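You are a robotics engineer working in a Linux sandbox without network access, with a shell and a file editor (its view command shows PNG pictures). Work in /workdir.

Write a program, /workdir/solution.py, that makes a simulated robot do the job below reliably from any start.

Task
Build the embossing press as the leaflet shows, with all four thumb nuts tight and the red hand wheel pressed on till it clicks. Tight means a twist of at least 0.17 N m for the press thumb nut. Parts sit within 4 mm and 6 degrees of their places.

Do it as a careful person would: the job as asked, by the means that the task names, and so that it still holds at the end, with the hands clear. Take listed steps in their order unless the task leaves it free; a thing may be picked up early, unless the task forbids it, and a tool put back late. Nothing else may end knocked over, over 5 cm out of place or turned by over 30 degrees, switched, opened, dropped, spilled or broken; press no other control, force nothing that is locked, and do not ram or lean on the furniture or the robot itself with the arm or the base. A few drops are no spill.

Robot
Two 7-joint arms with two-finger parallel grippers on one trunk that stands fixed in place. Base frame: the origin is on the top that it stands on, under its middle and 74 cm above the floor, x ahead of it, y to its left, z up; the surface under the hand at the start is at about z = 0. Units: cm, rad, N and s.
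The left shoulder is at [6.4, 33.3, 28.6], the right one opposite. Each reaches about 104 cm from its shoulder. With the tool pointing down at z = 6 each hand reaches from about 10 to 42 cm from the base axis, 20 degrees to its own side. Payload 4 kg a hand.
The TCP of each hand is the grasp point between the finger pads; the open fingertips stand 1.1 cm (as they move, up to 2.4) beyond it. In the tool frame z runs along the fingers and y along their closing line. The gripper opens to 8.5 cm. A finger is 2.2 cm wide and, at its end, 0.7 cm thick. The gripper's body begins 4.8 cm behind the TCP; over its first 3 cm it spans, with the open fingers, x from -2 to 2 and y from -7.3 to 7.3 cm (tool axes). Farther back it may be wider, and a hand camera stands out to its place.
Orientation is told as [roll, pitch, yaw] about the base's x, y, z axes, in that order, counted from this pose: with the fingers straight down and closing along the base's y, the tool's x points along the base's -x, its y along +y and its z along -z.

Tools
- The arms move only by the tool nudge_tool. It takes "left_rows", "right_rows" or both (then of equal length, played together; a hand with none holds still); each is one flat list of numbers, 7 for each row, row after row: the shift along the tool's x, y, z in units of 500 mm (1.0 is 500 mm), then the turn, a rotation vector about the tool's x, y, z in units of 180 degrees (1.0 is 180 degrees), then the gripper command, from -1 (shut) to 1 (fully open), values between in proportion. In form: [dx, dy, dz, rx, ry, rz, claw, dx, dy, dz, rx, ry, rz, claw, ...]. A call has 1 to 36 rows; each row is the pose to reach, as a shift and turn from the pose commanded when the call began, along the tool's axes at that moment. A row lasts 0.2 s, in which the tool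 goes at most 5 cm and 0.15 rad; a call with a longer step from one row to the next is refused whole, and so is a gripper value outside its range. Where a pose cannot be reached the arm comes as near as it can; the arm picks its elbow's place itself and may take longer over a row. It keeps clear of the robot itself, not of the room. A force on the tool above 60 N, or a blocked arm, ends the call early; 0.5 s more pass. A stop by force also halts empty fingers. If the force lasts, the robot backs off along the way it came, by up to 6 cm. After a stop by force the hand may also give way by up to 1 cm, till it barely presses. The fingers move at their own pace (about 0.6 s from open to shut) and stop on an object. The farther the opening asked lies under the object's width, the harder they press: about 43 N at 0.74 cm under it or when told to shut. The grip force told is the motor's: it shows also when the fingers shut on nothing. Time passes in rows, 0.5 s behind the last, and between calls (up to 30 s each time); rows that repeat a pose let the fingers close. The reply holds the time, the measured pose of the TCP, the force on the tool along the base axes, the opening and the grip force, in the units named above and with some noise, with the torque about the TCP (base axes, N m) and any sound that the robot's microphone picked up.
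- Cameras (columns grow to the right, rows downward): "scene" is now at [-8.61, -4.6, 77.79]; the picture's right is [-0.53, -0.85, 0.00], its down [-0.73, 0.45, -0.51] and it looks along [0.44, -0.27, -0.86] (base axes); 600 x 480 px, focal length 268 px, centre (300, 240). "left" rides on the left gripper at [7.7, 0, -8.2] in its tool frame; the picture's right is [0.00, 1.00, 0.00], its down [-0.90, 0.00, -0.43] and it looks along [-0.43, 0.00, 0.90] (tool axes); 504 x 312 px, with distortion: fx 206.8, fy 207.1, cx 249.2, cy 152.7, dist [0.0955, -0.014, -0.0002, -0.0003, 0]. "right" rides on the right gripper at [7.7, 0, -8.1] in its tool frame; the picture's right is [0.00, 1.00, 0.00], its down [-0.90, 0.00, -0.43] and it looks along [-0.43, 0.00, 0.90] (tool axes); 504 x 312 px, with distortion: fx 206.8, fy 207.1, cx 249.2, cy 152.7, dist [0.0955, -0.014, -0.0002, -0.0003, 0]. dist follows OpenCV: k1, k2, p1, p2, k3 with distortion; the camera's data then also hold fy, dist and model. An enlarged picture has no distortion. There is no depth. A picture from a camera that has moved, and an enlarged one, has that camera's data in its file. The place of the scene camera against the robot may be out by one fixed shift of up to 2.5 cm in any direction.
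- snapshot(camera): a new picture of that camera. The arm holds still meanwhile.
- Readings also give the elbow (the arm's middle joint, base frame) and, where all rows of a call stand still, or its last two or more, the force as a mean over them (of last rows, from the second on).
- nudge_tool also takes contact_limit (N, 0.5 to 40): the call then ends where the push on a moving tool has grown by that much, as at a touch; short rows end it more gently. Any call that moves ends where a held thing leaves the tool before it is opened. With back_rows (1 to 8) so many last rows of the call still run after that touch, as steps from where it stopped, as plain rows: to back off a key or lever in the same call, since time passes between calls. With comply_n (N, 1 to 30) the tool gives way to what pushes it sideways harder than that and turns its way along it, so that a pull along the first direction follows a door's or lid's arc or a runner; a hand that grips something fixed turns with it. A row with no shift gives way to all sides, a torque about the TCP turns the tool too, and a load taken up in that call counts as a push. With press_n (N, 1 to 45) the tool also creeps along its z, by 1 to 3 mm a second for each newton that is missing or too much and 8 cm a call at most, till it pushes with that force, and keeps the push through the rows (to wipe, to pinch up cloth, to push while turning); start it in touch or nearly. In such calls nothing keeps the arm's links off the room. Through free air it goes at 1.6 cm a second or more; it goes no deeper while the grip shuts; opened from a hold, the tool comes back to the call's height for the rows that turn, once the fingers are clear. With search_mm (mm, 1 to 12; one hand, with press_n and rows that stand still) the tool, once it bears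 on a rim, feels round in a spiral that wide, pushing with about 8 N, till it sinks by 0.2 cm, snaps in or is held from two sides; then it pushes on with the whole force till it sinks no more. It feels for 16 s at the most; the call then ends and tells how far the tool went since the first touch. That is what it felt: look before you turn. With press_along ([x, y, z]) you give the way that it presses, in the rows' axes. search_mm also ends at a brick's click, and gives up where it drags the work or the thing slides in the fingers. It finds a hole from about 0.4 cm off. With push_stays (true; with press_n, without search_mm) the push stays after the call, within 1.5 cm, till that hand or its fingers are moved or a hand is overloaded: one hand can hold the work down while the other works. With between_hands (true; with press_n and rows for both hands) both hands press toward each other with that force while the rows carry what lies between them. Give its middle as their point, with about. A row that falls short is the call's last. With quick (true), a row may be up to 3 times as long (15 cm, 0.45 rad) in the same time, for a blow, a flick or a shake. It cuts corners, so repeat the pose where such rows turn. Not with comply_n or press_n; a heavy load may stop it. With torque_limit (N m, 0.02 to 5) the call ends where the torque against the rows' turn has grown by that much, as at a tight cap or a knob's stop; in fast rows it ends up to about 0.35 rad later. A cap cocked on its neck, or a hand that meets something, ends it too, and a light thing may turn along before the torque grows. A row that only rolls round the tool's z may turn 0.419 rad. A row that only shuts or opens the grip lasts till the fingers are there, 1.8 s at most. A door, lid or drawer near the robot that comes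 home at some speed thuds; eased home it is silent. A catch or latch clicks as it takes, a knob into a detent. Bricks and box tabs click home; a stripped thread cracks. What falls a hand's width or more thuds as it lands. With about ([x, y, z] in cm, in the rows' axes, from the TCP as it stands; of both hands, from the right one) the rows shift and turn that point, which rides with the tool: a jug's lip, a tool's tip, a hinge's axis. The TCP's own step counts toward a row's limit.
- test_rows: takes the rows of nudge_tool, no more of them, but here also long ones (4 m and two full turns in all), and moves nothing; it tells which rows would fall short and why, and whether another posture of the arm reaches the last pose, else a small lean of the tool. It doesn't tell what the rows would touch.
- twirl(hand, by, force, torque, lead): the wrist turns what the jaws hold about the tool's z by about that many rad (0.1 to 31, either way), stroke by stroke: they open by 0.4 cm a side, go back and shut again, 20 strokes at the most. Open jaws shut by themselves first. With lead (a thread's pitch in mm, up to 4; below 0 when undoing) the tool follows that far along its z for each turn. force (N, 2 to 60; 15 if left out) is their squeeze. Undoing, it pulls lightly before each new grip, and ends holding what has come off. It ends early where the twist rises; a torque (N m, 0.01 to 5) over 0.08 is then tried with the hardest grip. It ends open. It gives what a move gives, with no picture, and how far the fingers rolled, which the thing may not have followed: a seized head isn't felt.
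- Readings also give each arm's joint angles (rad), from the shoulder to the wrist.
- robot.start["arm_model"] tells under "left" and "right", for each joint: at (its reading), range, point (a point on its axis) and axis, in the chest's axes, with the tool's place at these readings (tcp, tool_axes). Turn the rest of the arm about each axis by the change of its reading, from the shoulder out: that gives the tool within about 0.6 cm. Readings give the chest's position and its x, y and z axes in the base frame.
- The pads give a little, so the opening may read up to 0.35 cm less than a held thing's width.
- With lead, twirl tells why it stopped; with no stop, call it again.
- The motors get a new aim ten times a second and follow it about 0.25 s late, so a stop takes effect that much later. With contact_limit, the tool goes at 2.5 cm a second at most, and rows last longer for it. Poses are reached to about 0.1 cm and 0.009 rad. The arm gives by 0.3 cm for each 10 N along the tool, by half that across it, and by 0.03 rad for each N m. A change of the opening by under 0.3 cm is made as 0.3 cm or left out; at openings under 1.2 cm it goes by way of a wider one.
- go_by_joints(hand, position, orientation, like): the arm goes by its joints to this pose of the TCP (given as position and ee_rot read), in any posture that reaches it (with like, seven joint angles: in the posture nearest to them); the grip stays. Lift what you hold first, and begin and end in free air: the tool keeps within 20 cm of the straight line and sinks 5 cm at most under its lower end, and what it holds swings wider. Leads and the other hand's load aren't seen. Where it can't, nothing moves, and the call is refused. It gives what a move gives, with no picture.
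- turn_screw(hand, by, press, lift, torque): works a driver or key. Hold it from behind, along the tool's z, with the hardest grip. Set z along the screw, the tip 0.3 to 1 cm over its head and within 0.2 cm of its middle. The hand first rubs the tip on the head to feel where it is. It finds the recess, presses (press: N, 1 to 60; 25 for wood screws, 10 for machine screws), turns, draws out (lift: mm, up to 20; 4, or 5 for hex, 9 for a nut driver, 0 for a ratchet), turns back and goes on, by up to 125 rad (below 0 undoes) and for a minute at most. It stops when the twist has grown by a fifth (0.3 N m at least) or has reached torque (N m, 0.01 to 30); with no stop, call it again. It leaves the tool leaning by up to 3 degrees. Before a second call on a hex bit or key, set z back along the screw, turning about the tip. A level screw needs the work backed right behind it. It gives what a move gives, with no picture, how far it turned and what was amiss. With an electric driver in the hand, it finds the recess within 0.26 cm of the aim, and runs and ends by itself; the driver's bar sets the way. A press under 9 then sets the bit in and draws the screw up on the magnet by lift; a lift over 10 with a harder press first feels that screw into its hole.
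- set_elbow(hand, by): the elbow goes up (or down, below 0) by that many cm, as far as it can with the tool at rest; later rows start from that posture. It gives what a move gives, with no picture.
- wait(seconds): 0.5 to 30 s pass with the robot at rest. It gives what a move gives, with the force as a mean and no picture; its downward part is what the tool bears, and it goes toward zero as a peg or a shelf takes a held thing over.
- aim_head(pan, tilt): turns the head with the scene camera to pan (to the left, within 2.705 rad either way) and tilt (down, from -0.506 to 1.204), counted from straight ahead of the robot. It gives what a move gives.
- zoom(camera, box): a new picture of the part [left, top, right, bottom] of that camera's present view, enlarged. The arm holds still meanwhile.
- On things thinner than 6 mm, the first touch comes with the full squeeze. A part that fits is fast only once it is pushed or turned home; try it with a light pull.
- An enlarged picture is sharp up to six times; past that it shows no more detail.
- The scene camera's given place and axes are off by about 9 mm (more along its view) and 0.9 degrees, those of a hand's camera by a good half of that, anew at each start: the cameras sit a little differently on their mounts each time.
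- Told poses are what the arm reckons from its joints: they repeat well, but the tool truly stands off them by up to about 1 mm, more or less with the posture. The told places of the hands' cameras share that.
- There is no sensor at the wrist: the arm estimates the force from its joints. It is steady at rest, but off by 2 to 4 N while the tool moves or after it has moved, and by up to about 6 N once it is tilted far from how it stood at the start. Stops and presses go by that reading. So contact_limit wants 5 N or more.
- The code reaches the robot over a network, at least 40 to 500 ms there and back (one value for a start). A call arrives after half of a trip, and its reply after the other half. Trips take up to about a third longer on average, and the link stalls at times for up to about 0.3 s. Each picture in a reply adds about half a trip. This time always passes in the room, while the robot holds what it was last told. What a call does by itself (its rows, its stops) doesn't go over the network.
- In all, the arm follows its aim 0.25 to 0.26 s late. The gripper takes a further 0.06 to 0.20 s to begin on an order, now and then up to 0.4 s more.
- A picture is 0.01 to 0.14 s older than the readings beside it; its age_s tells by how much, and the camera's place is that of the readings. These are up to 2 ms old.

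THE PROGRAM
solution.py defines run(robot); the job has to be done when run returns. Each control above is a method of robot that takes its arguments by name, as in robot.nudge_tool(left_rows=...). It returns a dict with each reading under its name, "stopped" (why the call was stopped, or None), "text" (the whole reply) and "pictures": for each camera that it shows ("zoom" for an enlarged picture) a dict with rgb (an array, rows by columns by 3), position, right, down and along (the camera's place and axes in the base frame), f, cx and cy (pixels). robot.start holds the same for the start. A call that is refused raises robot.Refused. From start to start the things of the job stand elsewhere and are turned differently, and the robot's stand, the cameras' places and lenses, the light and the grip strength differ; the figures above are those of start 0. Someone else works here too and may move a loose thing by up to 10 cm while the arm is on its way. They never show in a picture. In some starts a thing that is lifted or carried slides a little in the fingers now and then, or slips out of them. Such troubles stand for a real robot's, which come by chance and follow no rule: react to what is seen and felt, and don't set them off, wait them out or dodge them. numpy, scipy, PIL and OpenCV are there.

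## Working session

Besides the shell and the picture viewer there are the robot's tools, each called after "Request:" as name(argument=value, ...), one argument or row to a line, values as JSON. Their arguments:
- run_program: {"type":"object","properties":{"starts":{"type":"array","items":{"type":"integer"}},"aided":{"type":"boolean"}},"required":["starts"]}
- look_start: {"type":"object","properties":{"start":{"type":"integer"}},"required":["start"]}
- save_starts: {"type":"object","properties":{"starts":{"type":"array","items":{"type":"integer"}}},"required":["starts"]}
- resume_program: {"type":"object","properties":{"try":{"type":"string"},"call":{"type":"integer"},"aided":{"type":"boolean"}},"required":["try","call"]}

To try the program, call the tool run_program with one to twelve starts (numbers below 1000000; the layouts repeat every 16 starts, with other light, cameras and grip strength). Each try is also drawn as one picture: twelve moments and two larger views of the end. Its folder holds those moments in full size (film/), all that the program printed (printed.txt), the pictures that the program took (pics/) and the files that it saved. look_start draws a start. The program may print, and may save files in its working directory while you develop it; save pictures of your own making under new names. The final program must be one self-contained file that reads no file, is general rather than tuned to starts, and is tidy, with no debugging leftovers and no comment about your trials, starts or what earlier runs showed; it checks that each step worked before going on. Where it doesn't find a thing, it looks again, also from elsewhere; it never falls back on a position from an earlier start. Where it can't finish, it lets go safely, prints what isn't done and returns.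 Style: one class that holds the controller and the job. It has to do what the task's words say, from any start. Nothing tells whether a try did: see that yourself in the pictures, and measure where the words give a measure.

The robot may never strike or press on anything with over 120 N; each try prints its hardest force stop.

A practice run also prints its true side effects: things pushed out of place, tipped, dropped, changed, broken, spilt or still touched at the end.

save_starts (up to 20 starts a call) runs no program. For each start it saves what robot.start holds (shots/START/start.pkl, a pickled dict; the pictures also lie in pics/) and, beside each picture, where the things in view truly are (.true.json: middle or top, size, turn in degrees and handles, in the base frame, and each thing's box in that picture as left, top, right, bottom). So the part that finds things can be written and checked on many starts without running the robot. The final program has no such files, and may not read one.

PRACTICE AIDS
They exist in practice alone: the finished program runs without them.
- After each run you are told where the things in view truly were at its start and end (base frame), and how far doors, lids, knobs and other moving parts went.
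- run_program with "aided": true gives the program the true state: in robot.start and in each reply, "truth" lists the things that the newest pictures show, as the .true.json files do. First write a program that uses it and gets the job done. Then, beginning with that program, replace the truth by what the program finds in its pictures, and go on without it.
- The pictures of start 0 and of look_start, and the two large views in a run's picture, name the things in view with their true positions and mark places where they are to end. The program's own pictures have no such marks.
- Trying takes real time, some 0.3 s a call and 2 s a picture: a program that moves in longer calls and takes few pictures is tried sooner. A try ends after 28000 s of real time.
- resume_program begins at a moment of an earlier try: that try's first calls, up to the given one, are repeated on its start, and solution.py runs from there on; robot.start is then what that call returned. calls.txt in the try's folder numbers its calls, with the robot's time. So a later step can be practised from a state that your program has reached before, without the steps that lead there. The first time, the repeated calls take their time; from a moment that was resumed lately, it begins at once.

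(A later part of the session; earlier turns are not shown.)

```bash
cd /workdir && cat src/e_steps.py; sed -n 1,290p src/f_job.py
```

```text
# ---------------------------------------------------------------- how each part is held and where it goes

QUARTER = np.pi / 2
STEEPEST = np.cos(np.radians(68))
ALL_ROUND = np.arange(12) * np.pi / 6


def grip(width, level, tips, yaws, places=((0, 0),), tilts=(0.0,), play=1.2):
    """Tool poses in the part's frame. The pads close across width at the height level, the fingertips reach down
    to tips, and the jaws come with play to spare."""
    poses = []
    for place, yaw, tilt in itertools.product(places, yaws, tilts):
        axes = (turn(Z, yaw) @ turn(Y, tilt) @ DOWN)[:3, :3]
        bite = (level - tips - 1.1 * abs(np.sin(tilt))) / np.cos(tilt)
        poses.append(pose((*place, level) + axes[:, 2] * (bite - tip_length(width)), axes))
    return Record(width=width, opening=min(OPEN, width + play), poses=poses)


ALONG_X, ALONG_Y, LEANS = (-QUARTER, QUARTER), (0, np.pi), (0, -0.2, 0.2, -0.36, 0.36)
GRIPS = {
    "wall ends": grip(6.6, 3.5, 2.0, ALONG_X, [(0, -4.9), (0, 4.9)], (*LEANS, -0.6, 0.6), play=2),
    "wall faces": grip(0.94, 3.2, 1.7, ALONG_Y, [(0, -4.81), (0, 4.81)], (0, -0.12, 0.12), play=1.6),
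    "frame": grip(7.2, 7.7, 6.6, ALONG_Y, tilts=LEANS),
    "steel roller": grip(3.0, 0, -0.9, ALONG_Y, tilts=LEANS[:3]),
    "bed": grip(5.6, 0.5, 0.1, ALONG_X, [(0, 6.9)], LEANS[:3], play=0.9),
    "die": grip(4.8, 0.25, 0.1, ALONG_X, [(0, -0.35), (0, 0.35)], LEANS[:3], play=0.9),
    "drive roller": grip(3.0, 0, -0.9, ALONG_Y, tilts=LEANS[:3]),
    "block": grip(2.1, 1.7, 1.15, ALONG_X, tilts=LEANS[:3]),
    "top plate": grip(0.98, 2.1, 1.05, ALONG_X, tilts=(*LEANS, -0.6, 0.6), play=1.6),
    "nut": grip(2.35, 0.9, 0.35, ALL_ROUND),
    "wheel": grip(5.2, 1.25, 0.12, ALL_ROUND, tilts=(np.pi / 4,)),
}



# Other ways to hold a part that has fallen or lies hemmed in: the closing axis, the width, where the pads can sit.
ROLLER_PINCHES = [(Y, 3.0, grid((-2.2, 0, 2.2), [0], [0])), (X, 6.46, [(0, 0, 1.85)]),
                  (Y, 1.2, grid((-4.7, 4.7), [0], [0.6]))]
PINCHES = {
    "frame": [(X, 1.37, grid([0], (-2.6, 2.6), (1, 4.4, 7.8))), (Y, 7.2, grid([0], [0], (1.2, 4.4, 7.6))),
              (Y, 2.96, grid([0], (-2.1, 2.1), [7.6]))],
    "steel roller": ROLLER_PINCHES,
    "bed": [(X, 5.6, grid([0], (-5, 0, 5), [0.5])), (Z, 1.0, grid([0], (-2, 4), [0.5]))],
    "die": [(axis, width, [(0, 0, 0.2)]) for axis, width in ((X, 4.8), (Y, 3.2), (Z, 0.44))],
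    "drive roller": ROLLER_PINCHES,
    "block": [(axis, width, [(0, 0, 1.3)]) for axis, width in ((X, 2.1), (Y, 2.2), (Z, 2.2))],
    "top plate": [(Y, 7.4, grid((-3, 0, 3), [0], [0.4])), (X, 0.98, [(0, 0, 2.3)]), (Y, 4.64, [(0, 0, 2.3)]),
                  (Z, 0.8, grid((-3.5, 3.5), (-2, 2), [0.4]))],
    "nut": [(axis, width, [(0, 0, 0.9)]) for axis, width in ((X, 2.3), (Y, 2.3))] + [(Z, 1.4, [(0, 0, 0.7)])],
    "wheel": [(axis, width, [(0, 0, 1.25)]) for axis, width in ((X, 5.1), (Y, 5.1), (Z, 2.2))],
}


def spare_grips(name, T):
    """Grips on a part that lies anyhow at T, each with the pose (on the origin) into which it can turn the part."""
    def grounded(P):
        return shift(*-centre_of(name, P)[:2], -apply(P, KINDS[name].shape.corners)[:, 2].min()) @ P

    for line, width, centres in PINCHES[name]:
        axis = T[:3, :3] @ line
        fallen = np.arctan2(np.cross(T[:3, 2], Z) @ axis, T[2, 2]) * (line is not Z)
        down, sag = unit(axis[2] * axis - Z), (width / 2 + 1.3) * abs(axis[2])
        for angle in {0.0, np.clip(fallen, -1.7, 1.7) * (abs(fallen) > 0.3)}:
            turned = grounded(turn(axis, angle) @ T)
            downs, poses = np.array([down, turn(axis, -angle)[:3, :3] @ down]), []
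            for centre, tilt, side in itertools.product(centres, np.linspace(-1, 1, 9), SIDES):
                fingers = turn(axis, tilt - angle / 2)[:3, :3] @ down
                axes = np.c_[np.cross(side * axis, fingers), side * axis, fingers]
                depths = [min(apply(P, centre)[2] - sag - 0.1, 1.2) for P in (grounded(T), turned)]
                if (downs @ fingers).min() * down[2] < -STEEPEST and min(depths) > -0.1:
                    tip = np.linalg.lstsq(downs, depths - 1.1 * np.abs(downs @ axes[:, 0]), rcond=0.05)[0]
                    poses.append(inv(T) @ pose(apply(T, centre) + tip - fingers * tip_length(width), axes))
            if poses:
                yield Record(width=width, opening=min(OPEN, width + 1.0), poses=poses), turned


def likeness(a, b):
    """How much two grips at tool poses a and b are bound to meet the same trouble."""
    gap = apart(a[:3, 3], b[:3, 3])
    return (gap < 4 and abs(a[:3, 1] @ b[:3, 1]) > 0.9) * (3 + 2 * (gap < 1.2) + 2 * (np.abs(a - b).max() < 0.15))


def seat(name, T, entry=0.0, home=0.25):
    """A part's place in the press. It goes in along its own -z, first meets the press entry cm before the end,
    and is in once it is within home."""
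    return Record(name=name, pose=T, entry=entry, home=home)


POCKET = shift(0, -5.05, 0.6)
SEATS = [*(seat("frame", shift(s * 4.1, 0, 1.4), 11.2) for s in SIDES),
         seat("steel roller", shift(z=3.3), 7.5),
         seat("bed", shift(z=4.8), 0.5),
         seat("die", shift(z=4.8) @ POCKET, 0.4),
         seat("drive roller", shift(z=7.3), 3.5),
         *(seat("block", shift(s * 4.1, 0, 7.85), 2.35) for s in SIDES),
         seat("top plate", shift(z=10.2), 2.4, home=0.12),
         *(seat("nut", shift(*RODS[k], 10.95), 1.65, home=1.0) for k in (0, 3, 1, 2)),
         seat("wheel", shift(5.7, 0, 7.3) @ turn(Y, QUARTER), 1.75, home=0.45)]
FIRM = ("base", "frame", "top plate")
NEEDED = {name: max(1, sum(s.name == name for s in SEATS)) for name in KINDS}


def new_thing(name, T, score):
    """A part on the table. lost: it has to be looked for; seat: where it is built in; home: where it first lay;
    origin: where it was taken; tried: the tool poses from which it has been approached."""
    return Record(name=name, pose=T, score=score, lost=False, seat=None, home=T, origin=T, in_hand=None, tried=[])


def twins(name, T):
    """The poses in which a part looks the same as at T."""
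    repeats = KINDS[name].repeats or 12
    return [T @ turn(Z, 2 * np.pi * k / repeats) for k in range(repeats)]


def misfit(name, T, place):
    """How a part at T stands off a place: sideways, along the place's z, and by what angle."""
    roll, D = KINDS[name].roll, inv(place) @ T
    angles = [np.linalg.norm(vector_of(P)[3:]) if roll is None else angle_between(P[:3, roll], np.eye(3)[roll])
              for P in twins(name, D)]
    return np.hypot(*D[:2, 3]), D[2, 3], min(angles)


def centre_of(name, T):
    return apply(T, KINDS[name].core.mean(axis=0))


def middle_of(thing):
    return centre_of(thing.name, thing.pose)


def corners_of(thing):
    return apply(thing.pose, KINDS[thing.name].shape.corners)


@functools.cache
def outline_of(name):
    return make_shape([padded(KINDS[name].shape.corners, 0.2)], spacing=5)


def covers(a, b):
    """Whether the middle of thing b lies within the outline of thing a."""
    corners, p = KINDS[a.name].shape.corners, apply(inv(a.pose), middle_of(b))
    return np.all((p > corners.min(axis=0) - (1, 1, 9)) & (p < corners.max(axis=0) + (1, 1, 9)))


def settled(name, T):
    """A fitted pose, set exactly on the table, the tray's floor or the part's holder where it lies that close."""
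    part = KINDS[name]
    if part.roll == 0:
        T = pose(T[:3, 3], np.c_[T[:3, 0], unit(np.cross(Z, T[:3, 0])), unit(Z - T[2, 0] * T[:3, 0])])
    elif part.roll == 2:
        T = T @ turn(Z, np.arctan2(T[2, 1], T[2, 0]))
    levels = np.array([0.0, 0.6, part.rest - part.lies[0][2, 3]])
    gaps = levels - apply(T, part.shape.corners)[:, 2].min()
    gap = gaps[np.abs(gaps).argmin()]
    return shift(z=gap * (abs(gap) < 0.3)) @ T


# ---------------------------------------------------------------- the controller and the job

HANDS = ("left", "right")
ROW_UNITS = np.array([50, 50, 50, np.pi, np.pi, np.pi])
SAFE_HEIGHT = 21.0
RIM_HEIGHT = 2.0
TRIES = 12
NUT_TORQUE = 0.25


class PressBuilder:
    """Finds the kit with a hand camera and builds the press step by step. A step that goes wrong raises
    RuntimeError and is then tried afresh."""

    def __init__(self, robot):
        self.robot, self.state = robot, robot.start
        chest = pose(self.state["chest position"], Rotation.from_matrix(np.transpose(self.state["chest axes"])).as_matrix())
        self.arms = {hand: arm_from(self.state["arm_model"][hand], chest) for hand in HANDS}
        self.opening = {hand: OPEN for hand in HANDS}
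        scene = self.state["pictures"]["scene"]
        self.middle = scene["position"] - scene["along"] * scene["position"][2] / scene["along"][2]
        self.hand, self.helper = sorted(HANDS, key=lambda hand: apart(self.arms[hand].foot, self.middle))
        self.arm = self.arms[self.hand]
        self.foot = self.arm.foot
        self.middle[0] = max(self.middle[0], self.foot[0] + 22)
        first = self.state["pictures"][self.hand]
        self.optics = Record(f=first["f"], centre=np.array([first["cx"], first["cy"]]), dist=first["dist"],
                             size=np.array(first["rgb"].shape[1::-1]), mount=inv(self.tool()) @ camera_pose(first))
        self.lens, self.wood, self.rounds = np.eye(4), None, []
        self.things, self.press, self.station = [], None, None
        self.held, self.grips, self.heard = None, None, ""

    # ------------------------------------------------------------ moving

    def order(self, name, **arguments):
        """Gives the robot an order; tells why it stopped early, if it did."""
        self.state = getattr(self.robot, name)(**arguments)
        self.heard += "".join(line for line in self.state["text"].splitlines() if line.startswith("heard"))
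        if self.held and ("left the tool" in self.state["text"] or self.width() < self.grips.width - 0.7):
            thing, self.held = self.held, None
            thing.pose, thing.lost = self.tool() @ thing.in_hand, True
            raise RuntimeError(f"the {thing.name} slipped out of the fingers")
        return self.state["stopped"]

    def reading(self, name, hand=None):
        return np.array(self.state[f"{hand or self.hand}_{name}"], float)

    def width(self):
        return float(self.reading("grip_width"))

    def tool(self, hand=None):
        axes = Rotation.from_euler("xyz", self.reading("ee_rot", hand)).as_matrix()
        return pose(self.reading("position", hand), axes) @ DOWN

    def follow(self, poses, hand=None, **feel):
        """Plays tool poses as rows. With options that feel for a touch, it tells whether there was one."""
        hand = hand or self.hand
        start, claw = self.tool(hand), 2 * self.opening[hand] / OPEN - 1
        while poses:
            steps = [vector_of(inv(start) @ T) for T in poses[:36]]
            rows = [np.r_[v / ROW_UNITS, claw] for v in itertools.takewhile(lambda v: v[3:] @ v[3:] < 8, steps)]
            stopped = self.order("nudge_tool", **{f"{hand}_rows": np.ravel(rows).tolist()}, **feel)
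            if stopped and not feel:
                raise RuntimeError(stopped)
            if stopped:
                return True
            start, poses = poses[len(rows) - 1], poses[len(rows):]
        return False

    def move(self, goal, pace=3.0, hand=None, **feel):
        return self.follow(between(self.tool(hand), goal, pace) + [goal], hand, **feel)

    def glide(self, way, **options):
        return self.move(pose(way) @ self.tool(), **options)

    def push(self, way, force, **options):
        self.follow([self.tool()] * 12, press_n=force, press_along=(way @ self.tool()[:3, :3]).tolist(), **options)

    def settle(self, goal, pace=1.0):
        """Moves in free air, and corrects what is left over."""
        for _ in range(3):
            self.move(goal, pace)
            miss = vector_of(inv(self.tool()) @ goal)
            if np.linalg.norm(miss[:3]) < 0.025 and np.linalg.norm(miss[3:]) < 0.003:
                break
        if np.linalg.norm(miss[:3]) > 0.3 or np.linalg.norm(miss[3:]) > 0.04:
            raise RuntimeError("the arm fell short of a pose")

    def jaws(self, opening, hand=None):
        self.opening[hand or self.hand] = opening
        self.follow([self.tool(hand)], hand)

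    def rise(self, height, hand=None):
        here = self.tool(hand)
        if here[2, 3] < height - 0.3:
            self.move(shift(z=height - here[2, 3]) @ here, hand=hand)

    def approach(self, goal, pace=3.0, hand=None):
        """Moves among the things on the table, ready to stop at a touch."""
        if self.move(goal, pace, hand, contact_limit=14):
            raise RuntimeError("the hand met something")

    def swing(self, hand, goal, joints):
        """Goes to a pose by the joints; tells whether the arm found a way."""
        try:
            stopped = self.order("go_by_joints", hand=hand, position=goal[:3, 3].tolist(), like=joints.tolist(),
                                 orientation=Rotation.from_matrix((goal @ DOWN)[:3, :3]).as_euler("xyz").tolist())
        except self.robot.Refused:
            return False
        if stopped:
            raise RuntimeError(stopped)
        return True

    def travel(self, goal, then=(), hand=None, opening=None):
        """Goes up and over everything to a pose, in a posture that also suits the poses that follow."""
        hand = hand or self.hand
        arm, height = self.arms[hand], SAFE_HEIGHT
        if self.held:
            load = apply(self.held.in_hand, KINDS[self.held.name].shape.corners)
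            height += max(0, np.linalg.norm(load, axis=1).max() - 4)
        above = shift(z=max(0, height - goal[2, 3])) @ goal
        cost, joints = postures(arm, [[above, goal, *then]])
        if np.isinf(cost[0]):
            raise RuntimeError("a pose is out of reach")
        self.rise(height, hand)
        if not self.swing(hand, above, joints[0]):
            for T in (hanging(self.tool(hand)), hanging(above), above):
                if not self.swing(hand, T, joints[0] if T is above else postures(arm, [[T]])[1][0]):
                    self.move(T, hand=hand)
        if np.linalg.norm((self.tool(hand) - above)[:3, 3]) > 1.5:
            raise RuntimeError("the arm did not arrive")
        if opening is not None:
            self.opening[hand] = opening
        (self.move if goal[2, 3] > SAFE_HEIGHT - 3 else self.approach)(goal, hand=hand)

    def headroom(self, poses):
        """How much higher each tool pose must be for the hand and its part to pass over everything."""
        shape = KINDS[self.held.name].shape
        body = np.r_[hand_shape(OPEN).points[::5], apply(self.held.in_hand, shape.points[::3])]
        points = body @ poses[:, :3, :3].transpose(0, 2, 1) + poses[:, None, :3, 3]
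        ground = np.full(points.shape[:2], RIM_HEIGHT)
        for thing in self.things:
            if thing is not self.held:
                level = on_table(thing.pose)
                p = apply(inv(level), points)[..., :2]
                for solid in joined([(KINDS[thing.name].shape, inv(level) @ thing.pose)]).solids:
                    over = ((p > solid.low[:2] - 1.8) & (p < solid.high[:2] + 1.8)).all(axis=-1)
                    ground[over] = np.maximum(ground[over], solid.high[2])
        return (ground + 1.0 - points[..., 2]).max(axis=1)

    def carry(self, goal):
        """Brings the held part to a tool pose, no higher than the things on the way ask for."""
        thing, start = self.held, self.tool()
        if self.glide(1.5 * Z, pace=0.5, contact_limit=13):
            self.move(start, pace=0.5)
            thing.lost = True
            self.let_go(6 * Z)
            raise RuntimeError(f"the {thing.name} is stuck")
        for poses in routes(self.tool(), goal):
            needed, k = poses[:, 2, 3] + self.headroom(poses), np.arange(len(poses))
            poses[:, 2, 3] = (needed - 2.5 * np.maximum(np.abs(k[:, None] - k) - 1, 0)).max(axis=1)
            if leeway(self.arm, self.reading("joint angles"), poses) > 0.05:
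                first = 0 if poses[0, 2, 3] > self.tool()[2, 3] else 1
                self.follow(along([self.tool(), *poses[first:], goal], 3.0) + [goal])
                return
        self.travel(goal)

    # ------------------------------------------------------------ seeing

    def look(self, points):
        """A picture from the working hand, enlarged to hold the points."""
        optics = self.optics
        p = apply(inv(self.tool() @ optics.mount @ self.lens), points)
        xy = p[:, :2] / np.maximum(p[:, 2:], 0.5)
        r2 = np.minimum((xy ** 2).sum(axis=1, keepdims=True), 2.5)
        pixels = xy * (1 + optics.dist[0] * r2 + optics.dist[1] * r2 ** 2) * optics.f + optics.centre
        low, high = np.clip([pixels.min(axis=0) - 8, pixels.max(axis=0) + 8], 0, optics.size)
        half = optics.size / 2 * max(0.2, *(high - low) / optics.size)
        middle = np.clip((low + high) / 2, half, optics.size - half)
        reply = self.robot.zoom(camera=self.hand, box=np.rint([*middle - half, *middle + half]).astype(int).tolist())
        picture = reply["pictures"]["zoom"]
        if self.wood is None:
            self.wood = wood_colour(picture["rgb"])
        view = make_view(picture, self.lens, self.wood, [(hand_shape(round(min(OPEN, self.width()), 1)), self.tool())])
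        view.tool = view.told @ inv(optics.mount)
        return view

    def look_at(self, target, distance, radius, blockers=(), unlike=()):
        """Brings the camera over a place, past the blockers and away from the views unlike, and takes a picture that
        wide around it. Gives None if the place is out of reach."""
        eye = self.optics.mount
        axes = [(turn(Z, yaw) @ turn(Y, 0.445 - lean) @ DOWN)[:3, :3] for lean in (0.1, 0.3, 0.55) for yaw in ALL_ROUND]
        eyes = np.array([target - distance * R @ eye[:3, 2] for R in axes])
        poses = [pose(place - R @ eye[:3, 3], R) for place, R in zip(eyes, axes)]
        cost, joints = postures(self.arm, [[T] for T in poses])
        cost += 0.2 * np.abs(joints - self.reading("joint angles")).max(axis=1) + np.repeat([0, 0.2, 1], len(ALL_ROUND))
        for view in unlike:
            cost += 3 * np.exp(-(apart(eyes, view.camera[:3, 3]) / 14) ** 2)
        for shape, T in blockers:
            cost += [3 * hidden(shape, T, place, target + ring(1.5, 0, n=6)).mean() for place in eyes]
        while np.isfinite(cost.min()):
            try:
                self.travel(poses[cost.argmin()], opening=OPEN)
            except RuntimeError:
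                cost[apart(eyes, eyes[cost.argmin()]) < 12] = np.inf
            else:
                return self.look(target + ring(radius, 0))
        return None

    def model(self, thing):
        """What a thing looks like now: the base goes with the firm parts that are built on it."""
        if thing is not self.press:
            return KINDS[thing.name]
        firm = [(KINDS[t.name].shape, t.seat.pose) for t in self.things if t.seat and t.name in FIRM]
        return Record(**{**vars(KINDS["base"]), "shape": joined(firm)})

    def around(self, thing, place=None):
        """The shapes and poses of the other things near a thing, or near a place."""
        place = middle_of(thing) if place is None else place
        return [(KINDS[t.name].shape, t.pose) for t in self.things
                if t is not thing and not t.lost and apart(middle_of(t), place) < 22
                and not (thing is self.press and t.seat and t.name in FIRM)]

    def set_pose(self, thing, T):
        """Notes where a thing is; what is built on the base goes with it."""
        thing.pose = T
        if thing is self.press:
            for other in self.things:
                if other.seat:
                    other.pose = T @ other.seat.pose

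    def in_work_area(self, places):
        clear = apart(places[:, None], self.arm.posts).min(axis=1, initial=np.inf) > 9
        return clear & (apart(places, self.middle) < 65) & (places[:, 0] > 0)

    def sweep(self):
        """Places from which the whole work area is seen."""
        bearing = np.arctan2(*(self.middle - self.foot)[1::-1])
        return [self.foot + turn(Z, bearing + a)[:3, 0] * r for r in (33, 55) for a in (0, -0.8, 0.8, -1.5, 1.5)]

    def note(self, view, names):
        """Spots parts of these kinds in their trays, and keeps the likeliest sightings that do not overlap."""
        seen = [t for t in self.things if t.name in names]
        kept = [t for t in self.things if t.name not in names]
        for name in names:
            for fit in spot(view, KINDS[name], shift(z=KINDS[name].rest), self.in_work_area, NEEDED[name] + 2):
                seen.append(new_thing(name, fit.pose, fit.score))
        for thing in sorted(seen, key=lambda t: -t.score + 0.3 * (t.name == "nut")):
            if (thing.score > 0.7 and self.count(thing.name, kept) < NEEDED[thing.name]
                    and not any(covers(t, thing) or covers(thing, t) for t in kept)):
                kept.append(thing)
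        self.things = kept

    def count(self, name, things=None):
        return sum(t.name == name for t in (self.things if things is None else things))

    def survey(self, names, first):
        """Looks over the table, from the first places on, until all parts of these kinds have been seen."""
        for k, target in enumerate([*first, *self.sweep()[:5]]):
            wanted = [name for name in names if k < len(first) or self.count(name) < NEEDED[name]]
            view = self.look_at(target * (1, 1, 0), 40, 20) if wanted else None
            if view:
                self.note(view, wanted)

    def sightings(self, thing, view, levels, area):
        """The likeliest poses of a thing in a view, however it lies on tops at these levels, leaving out what is
        known to be something else."""
        part = self.model(thing)
        known = [(outline_of(t.name), t.pose) for t in self.things
                 if t is not thing and not t.lost and KINDS[t.name].colour == part.colour]

        def free(places):
            return area(places) & in_sight(view, places, known)

        fits = [fit for level in levels for lie in part.lies for fit in spot(view, part, shift(z=level) @ lie, free, 2)]
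        return sorted(fits, key=lambda fit: -fit.score)

    def examine(self, thing, guess):
        """Looks at a place from two sides and gives the best fit of the thing there, level or leaning."""
        part, middle = self.model(thing), centre_of(thing.name, guess)
        corners, blockers, views = apply(guess, part.shape.corners), self.around(thing, middle), []
        for _ in range(2):
            views.append(self.look_at(middle, 30, np.linalg.norm(corners - middle, axis=1).max() + 2.5, blockers, views))
            if views[-1] is None:
                return None
        guesses = [guess] + [fit.pose for view in views for fit in
                             self.sightings(thing, view, [corners[:, 2].min()], lambda p: apart(p, middle) < 3.5)[:4]]
        fits = [fit_pose(views, part, T, (0.5, 0.5, 0.6, lean, lean, 0.1), blockers=blockers)
```

```bash
cd /workdir && sed -n 290,600p src/f_job.py
```

```text
        fits = [fit_pose(views, part, T, (0.5, 0.5, 0.6, lean, lean, 0.1), blockers=blockers)
                for T in guesses for lean in (0, 0.15)]
        best = fits[np.argmax([fit.evidence for fit in fits] * np.tile([1, 0.85], len(guesses)))]
        if best.trust < 0.95 and thing is not self.press:
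            best = max(best, *spot_tumbled(views, part, middle, blockers, 8), key=lambda fit: fit.evidence)
        if thing.name == "die":
            best.pose = max(best.pose, best.pose @ shift(z=0.4) @ turn(X, np.pi), key=lambda T: star_evidence(views, T))
        return best

    def find(self, thing):
        """Looks for a thing that was moved or has fallen: at its last place, round it, and then all over the table."""
        def guesses():
            yield thing.pose
            views = []
            for target in [middle_of(thing)] * 2 + self.sweep():
                view = self.look_at(target * (1, 1, 0), 40, 22, unlike=views[-1:])
                if view:
                    views.append(view)
                    fits = self.sightings(thing, view, [0.4], self.in_work_area)
                    if self.press and thing is not self.press:
                        fits += self.sightings(thing, view, [5.8, 11], lambda p: apart(p, self.press.pose[:3, 3]) < 7)
                    yield from [fit.pose for fit in sorted(fits, key=lambda fit: -fit.score)[:3] if fit.score > 0.55]

        def merit(fit):
            place = centre_of(thing.name, fit.pose)
            tries = sum(apart(place, T[:3, 3]) < 3 for T in thing.tried[1:])
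            return fit.evidence * np.exp(-apart(place, middle_of(thing)) / 40 - 0.2 * tries)

        fits, visited = [], []
        enough = 0.75 if KINDS[thing.name].colour in ("teal", "orange", "red") else 0.85
        for guess in guesses():
            if sum(np.linalg.norm(centre_of(thing.name, guess) - place) < 3 for place in visited) < 2:
                visited.append(centre_of(thing.name, guess))
                fits += filter(None, [self.examine(thing, guess)])
                if fits and fits[-1].trust > enough and merit(fits[-1]) > 120:
                    break
        best = max((fit for fit in fits if fit.trust > 0.66), key=merit, default=None)
        if best is None:
            raise RuntimeError(f"the {thing.name} was not found")
        T = settled(thing.name, best.pose)
        if thing is self.press:
            T = min(on_table(T), on_table(T) @ turn(Z, np.pi), key=lambda T: abs(wrap(yaw_of(T) - yaw_of(thing.pose))))
        self.set_pose(thing, T)
        thing.lost = False

    def calibrate(self):
        """Circles the camera over the base: that gives the camera's true mounting, and the base's pose."""
        base, T = KINDS["base"], self.press.pose
        out = unit(T[:3, 3] - self.foot)
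        middle = self.foot + out * max(23, apart(T[:3, 3], self.foot))
        outline = np.r_[box(8.2, 8, (-0.5, -0.5)), [(*rod, 14) for rod in RODS]]
        views, label = [], 0.0
        for roll, aside in ((-2.2, 0), (-0.75, 0), (0.75, 0), (2.2, 0), (0.3, 7), (-0.3, -7)):
            x, y, _ = middle + aside * np.cross(Z, out)
            self.travel(flat(x, y, 24, np.arctan2(out[1], out[0]) + np.pi + roll) @ DOWN, opening=OPEN)
            view = self.look(apply(T, outline))
            fit = max((fit_pose([view], base, T @ turn(Z, a), (1, 1, 0.6, 0.02, 0.02, 0.06))
                       for a in ((0,) if views else (0, QUARTER))), key=lambda fit: fit.score)
            fit = fit_pose([view], base, fit.pose, (0.5, 0.5, 0.5, 0.03, 0.03, 0.03), search=False)
            if fit.trust > 0.8:
                views.append((view.told, inv(view.camera) @ fit.pose))
                label += label_evidence(view, fit.pose) - label_evidence(view, fit.pose @ turn(Z, np.pi))
                T = on_table(fit.pose)
        lens, T, error = calibration(self.rounds + [views]) if len(views) >= 4 else (None, None, np.inf)
        if error > 0.003:
            self.press.lost = True
            raise RuntimeError("the base was not seen well")
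        self.lens = lens
        self.rounds.append(views)
        self.set_pose(self.press, T @ turn(Z, np.pi * (label < 0)))

    def recheck(self, thing):
        """A close look at a loose thing from where the hand is."""
        part = self.model(thing)
        view = self.look(padded(corners_of(thing), 1.2))
        turns = np.arange(4 // part.repeats if part.repeats and thing.pose[2, 2] > 0.99 and not thing.seat else 1)
        spin = 0.1 if part.repeats or abs(thing.pose[2, 2]) < 0.99 else 0
        fit = max((fit_pose([view], part, thing.pose @ turn(Z, k * QUARTER), (0.7, 0.7, 0, 0, 0, spin),
                            blockers=self.around(thing)) for k in turns), key=lambda fit: fit.score)
        if fit.trust < 0.68:
            thing.lost = True
            raise RuntimeError(f"the {thing.name} is not where it was")
        self.set_pose(thing, fit.pose)

    def track_press(self, view):
        """Brings the press's pose up to date from a view; tells whether the press was seen."""
        T = self.press.pose
        fit = track([view], self.model(self.press), T, (0.2, 0.2, 0.05, 0.002, 0.002, 0.02), T @ shift(z=10),
                    self.around(self.press))
        self.press.lost = fit.support < 0.5
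        if not self.press.lost:
            self.set_pose(self.press, on_table(fit.pose, 10))
        return not self.press.lost

    def track_bed(self, view):
        """Brings up to date how the bed lies in the press, where it is free to slide."""
        bed = next(t for t in self.things if t.name == "bed")
        fit = track([view], KINDS["bed"], bed.pose, (0.05, 0.2, 0, 0, 0, 0.005), self.press.pose, self.around(bed))
        if fit.support > 0.5:
            bed.pose, bed.seat.pose = fit.pose, inv(self.press.pose) @ fit.pose
        return bed

    def observe(self):
        """Measures, in one picture, how the held part sits in the fingers and where the press stands. Gives the
        view if both were seen."""
        thing = self.held
        thing.pose = self.tool() @ thing.in_hand
        view = self.look(padded(np.r_[corners_of(thing), corners_of(self.press)], 0.5))
        pads = view.tool @ shift(z=tip_length(self.grips.width) - 0.6)
        fit = track([view], KINDS[thing.name], view.tool @ thing.in_hand, (0.12, 0.06, 0.04, 0.005, 0.015, 0.005), pads,
                    self.around(thing), wide=(0.6, 0.06, 0.6, 0.005, 0.12, 0.005))
        if fit.trust < 0.55:
            return None
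        thing.pose, thing.in_hand = fit.pose, inv(view.tool) @ fit.pose
        return view if self.track_press(view) else None

    def inspect(self, thing):
        """Looks at a part that is built in; gives its height over its seat."""
        view = self.look(padded(corners_of(thing), 1.0))
        fit = track([view], KINDS[thing.name], thing.pose, (0.15, 0.15, 0.3, 0.02, 0.02, 0.02), None, self.around(thing))
        aside, height, angle = misfit(thing.name, fit.pose, thing.pose)
        if fit.trust < 0.55 or aside > 0.45 or abs(height) > thing.seat.home + 0.35 or angle > 0.1:
            thing.seat, thing.lost = None, True
            raise RuntimeError(f"the {thing.name} was not seen in its seat")
        return height

    # ------------------------------------------------------------ taking and putting down

    def plan(self, thing, grips, ends, back=9):
        """Chooses how to hold a thing, so that it can be taken and brought through one of the lists of poses.
        Gives the tool's pose in the thing's frame, that list, the cost, and how much is in the way of taking it."""
        picks = [thing.pose @ G for G in grips.poses]
        tried = [sum(likeness(T, F) for F in thing.tried) for T in picks]
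        pick_cost, pick_joints = postures(self.arm, [[T @ shift(z=-back), T, shift(z=4) @ T] for T in picks])
        pick_cost += [10 * (1 + T[2, 2]) + setbacks for T, setbacks in zip(picks, tried)]
        end_cost, end_joints = postures(self.arm, [[T @ G for T in path] for G in grips.poses for path in ends])
        cost = pick_cost[:, None] + end_cost.reshape(len(picks), -1)
        cost += 0.05 * np.abs(end_joints.reshape(len(picks), -1, 7) - pick_joints[:, None]).sum(axis=2)

        def crowding(T, place, others, backs):
            """A cost for the lack of room round the hand at T, and that far back, with the thing at that place."""
            floor = min(apply(place, KINDS[thing.name].shape.corners)[:, 2].min(), 1.4)
            if T[2, 2] > -STEEPEST or apply(T, hand_shape(round(grips.width, 1)).corners)[:, 2].min() < floor:
                return np.inf
            room = min((clearance(hand_shape(OPEN if s == back else round(grips.opening, 1)), T @ shift(z=-s), *other)
                        for other in others for s in backs), default=5)
            return 8 * max(0, 0.4 - room) + 20 * (room <= 0) + 20 * max(0, T[2, 2] + 0.62)

        at_pick = functools.cache(lambda i: crowding(picks[i], thing.pose, self.around(thing), (0, 3, 6, back)))
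        best = Record(cost=np.inf, hindrance=np.inf)
        for i, j in zip(*np.unravel_index(np.argsort(cost, axis=None), cost.shape)):
            if cost[i, j] >= best.cost:
                break
            end, total = ends[j][-1], cost[i, j] + at_pick(i)
            if total < best.cost:
                others = [(shape, T) for shape, T in self.around(thing, end[:3, 3])
                          if thing.name != "die" or shape is not KINDS["bed"].shape]
                total += crowding(end @ grips.poses[i], end, others, [0])
            if total < best.cost:
                best = Record(hold=grips.poses[i], path=ends[j], cost=total, hindrance=at_pick(i) + tried[i])
        return best

    def reach(self, thing, grips, ends, back=9):
        """Looks closely at a thing and brings the open jaws round it. Gives the chosen list of poses."""
        for _ in range(3):
            choice, expected = self.plan(thing, grips, ends(), back), thing.pose
            if np.isinf(choice.cost):
                thing.lost = True
                raise RuntimeError(f"the {thing.name} is out of reach")
            thing.tried.append(expected @ choice.hold)
            self.travel(thing.tried[-1] @ shift(z=-back), thing.tried[-1:], opening=OPEN)
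            self.recheck(thing)
            change = vector_of(inv(expected) @ thing.pose)
            if np.linalg.norm(change[:3]) < 1.0 and np.linalg.norm(change[3:]) < 0.2:
                break
        goal = thing.pose @ choice.hold
        self.opening[self.hand] = grips.opening
        self.approach(goal @ shift(z=3.5 - back), pace=2)
        if not self.move(goal, pace=0.5, contact_limit=8):
            self.settle(goal)
        elif (inv(goal) @ self.tool())[2, 3] > -0.3:
            self.glide(0.05 * Z)
        else:
            self.give_up_grip(thing, "the fingers met something on the way to")
        return choice.path

    def give_up_grip(self, thing, why):
        thing.lost = True
        self.move(self.tool() @ shift(z=-6), pace=1.5)
        raise RuntimeError(f"{why} the {thing.name}")

    def take(self, thing, grips, ends, back=9):
        """Grips a thing so that it can go through one of the lists of poses, and gives that list."""
        path = self.reach(thing, grips, ends, back)
        self.jaws(0)
        if abs(self.width() - grips.width) > 0.45:
            self.jaws(grips.opening)
            self.give_up_grip(thing, "the jaws missed")
        thing.in_hand, thing.origin = inv(self.tool()) @ thing.pose, thing.pose
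        self.held, self.grips = thing, grips
        return path

    def let_go(self, away):
        self.held = None
        self.jaws(self.grips.opening)
        self.glide(away)

    def put_down(self, T):
        """Sets the held part down, by feel, at about pose T."""
        thing = self.held
        self.carry(shift(z=1.2) @ T @ inv(thing.in_hand))
        self.glide(-2.2 * Z, pace=0.15, contact_limit=6)
        self.glide(0.1 * Z)
        thing.pose = self.tool() @ thing.in_hand
        thing.lost = True
        self.let_go(-7 * self.tool()[:3, 2])

    def survey_ground(self, thing):
        """Looks over the table: gives places that are bare but for the thing itself, and places that are not."""
        press = self.press.pose[:3, 3]
        view = self.look_at(press, 45, 40)
        ground = np.array(grid(np.arange(-40, 40, 0.5), np.arange(-40, 40, 0.5), [0.6])) + press
        busy = sample(edge_maps(view, 2).max(axis=0), project(view, ground)) > 0.2
        busy &= ~hidden(outline_of(thing.name), thing.pose, view.camera[:3, 3], ground)
        known = np.vstack([self.arm.posts] + [apply(t.home, KINDS[t.name].shape.corners) for t in self.things])
        busy |= ~in_sight(view, ground, []) | (outside_of(known, ground) > 0)
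        for other in self.things:
            if other is not thing:
                busy |= outside_of(corners_of(other), ground) < 0.5
        return ground[~busy], ground[busy]

    def spare_poses(self, name, turned, bare, busy):
        """Poses on bare ground for a part turned like this, a fallen one lying so that the hand can lean along it,
        and a cost for how cramped they are."""
        shape, random = KINDS[name].shape, np.random.default_rng(0)
        poses = np.array([flat(*place, yaw) @ turned for place in random.choice(bare, 600) for yaw in ALL_ROUND])
        outline = np.r_[random.choice(shape.points, 60), KINDS[name].core] @ poses[:, :2, :3].swapaxes(1, 2)
        room = KDTree(busy[:, :2]).query(outline + poses[:, None, :2, 3])[0]
        out = poses[:, :3, 3] * (1, 1, 0) - self.foot
        cost = ((50 * (room < 0.4) + 6 * ramp(room, 2.5, 0)).mean(axis=1) + 10 * ramp(np.hypot(*out.T[:2]), 27, 17)
                + 6 * ramp((poses[:, :3, 2] * unit(out)).sum(axis=1), -0.2, -0.7))
        best = np.argsort(cost + random.uniform(0, 2, len(cost)))[:30]
        return poses[best], cost[best].mean()

    def set_aside(self, thing):
        """Turns a part that cannot be built in as it lies toward upright, and brings it home or to a bare spot."""
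        ground, options = self.survey_ground(thing), []
        for grips, turned in spare_grips(thing.name, thing.pose):
            fallen = angle_between(turned[:3, 2], Z)
            homes = [(twins(thing.name, thing.home), -8)] if fallen < 0.5 else []
            for poses, cost in [self.spare_poses(thing.name, turned, *ground), *homes]:
                ends = [[shift(z=4) @ T, T] for T in poses]
                options.append((cost + self.plan(thing, grips, ends).cost + 7 * fallen, grips, ends))
        cost, grips, ends = min(options, key=lambda option: option[0])
        self.put_down(self.take(thing, grips, lambda: ends)[-1])
        thing.tried.clear()

    # ------------------------------------------------------------ building in

    def tool_for(self, place, height):
        """The tool pose that holds the part this high over its seat."""
        return self.press.pose @ place @ shift(z=height) @ inv(self.held.in_hand)

    def height_over(self, place):
        return (inv(self.press.pose @ place) @ self.tool() @ self.held.in_hand)[2, 3]

    def lower(self, target):
        """Lowers the held part into its seat; if it catches, the hand feels round for the way in. Tells whether the
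        part got home."""
        down = -(self.press.pose @ target.pose)[:3, 2]
        self.glide((self.height_over(target.pose) + 0.45) * down, pace=0.15, contact_limit=7)
        if self.height_over(target.pose) > target.home:
            self.push(down, 9, search_mm=4)
        if self.height_over(target.pose) < target.home:
            return True
        self.glide(-0.25 * down)
        return False

    def aim(self, target, height):
        """Looks at the held part and the press, and brings the part to that height over its seat."""
        view = self.observe()
        if view and target.name == "die":
            bed = self.track_bed(view)
            target.pose = min(twins("die", bed.seat.pose @ POCKET), key=lambda T: np.abs(T - target.pose).max())
        if view:
            self.settle(self.tool_for(target.pose, height))
        return view is not None

    def ways_in(self, target):
        """For each way round that a part fits its seat: its pose where the way in begins, and in the seat."""
        top = target.entry + 1.5
        if target.name != "wheel":
            top = max(top, PRESS_HEIGHT + 0.6 - target.pose[2, 3] - KINDS[target.name].shape.corners[:, 2].min())
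        return [[T @ shift(z=top), T] for T in twins(target.name, self.press.pose @ target.pose)]

    def insert(self, thing, target):
        """Takes an upright part and puts it into its seat."""
        path = self.take(thing, GRIPS[thing.name], lambda: self.ways_in(target))
        top = (inv(path[1]) @ path[0])[2, 3]
        target = seat(thing.name, inv(self.press.pose) @ path[-1], target.entry, target.home)
        way_out, self.heard = path[-1][:3, 2], ""
        self.carry(self.tool_for(target.pose, top))
        seen, height = top < target.entry + 2 or self.aim(target, target.entry + 0.8), target.entry + 0.3
        for _ in range(5):
            seen = seen and self.aim(target, height)
            if seen and self.lower(target):
                thing.seat, thing.pose = target, self.press.pose @ target.pose
                self.let_go(6 * way_out)
                return
            height = self.height_over(target.pose)
        self.glide((top - self.height_over(target.pose)) * way_out, pace=0.7)
```

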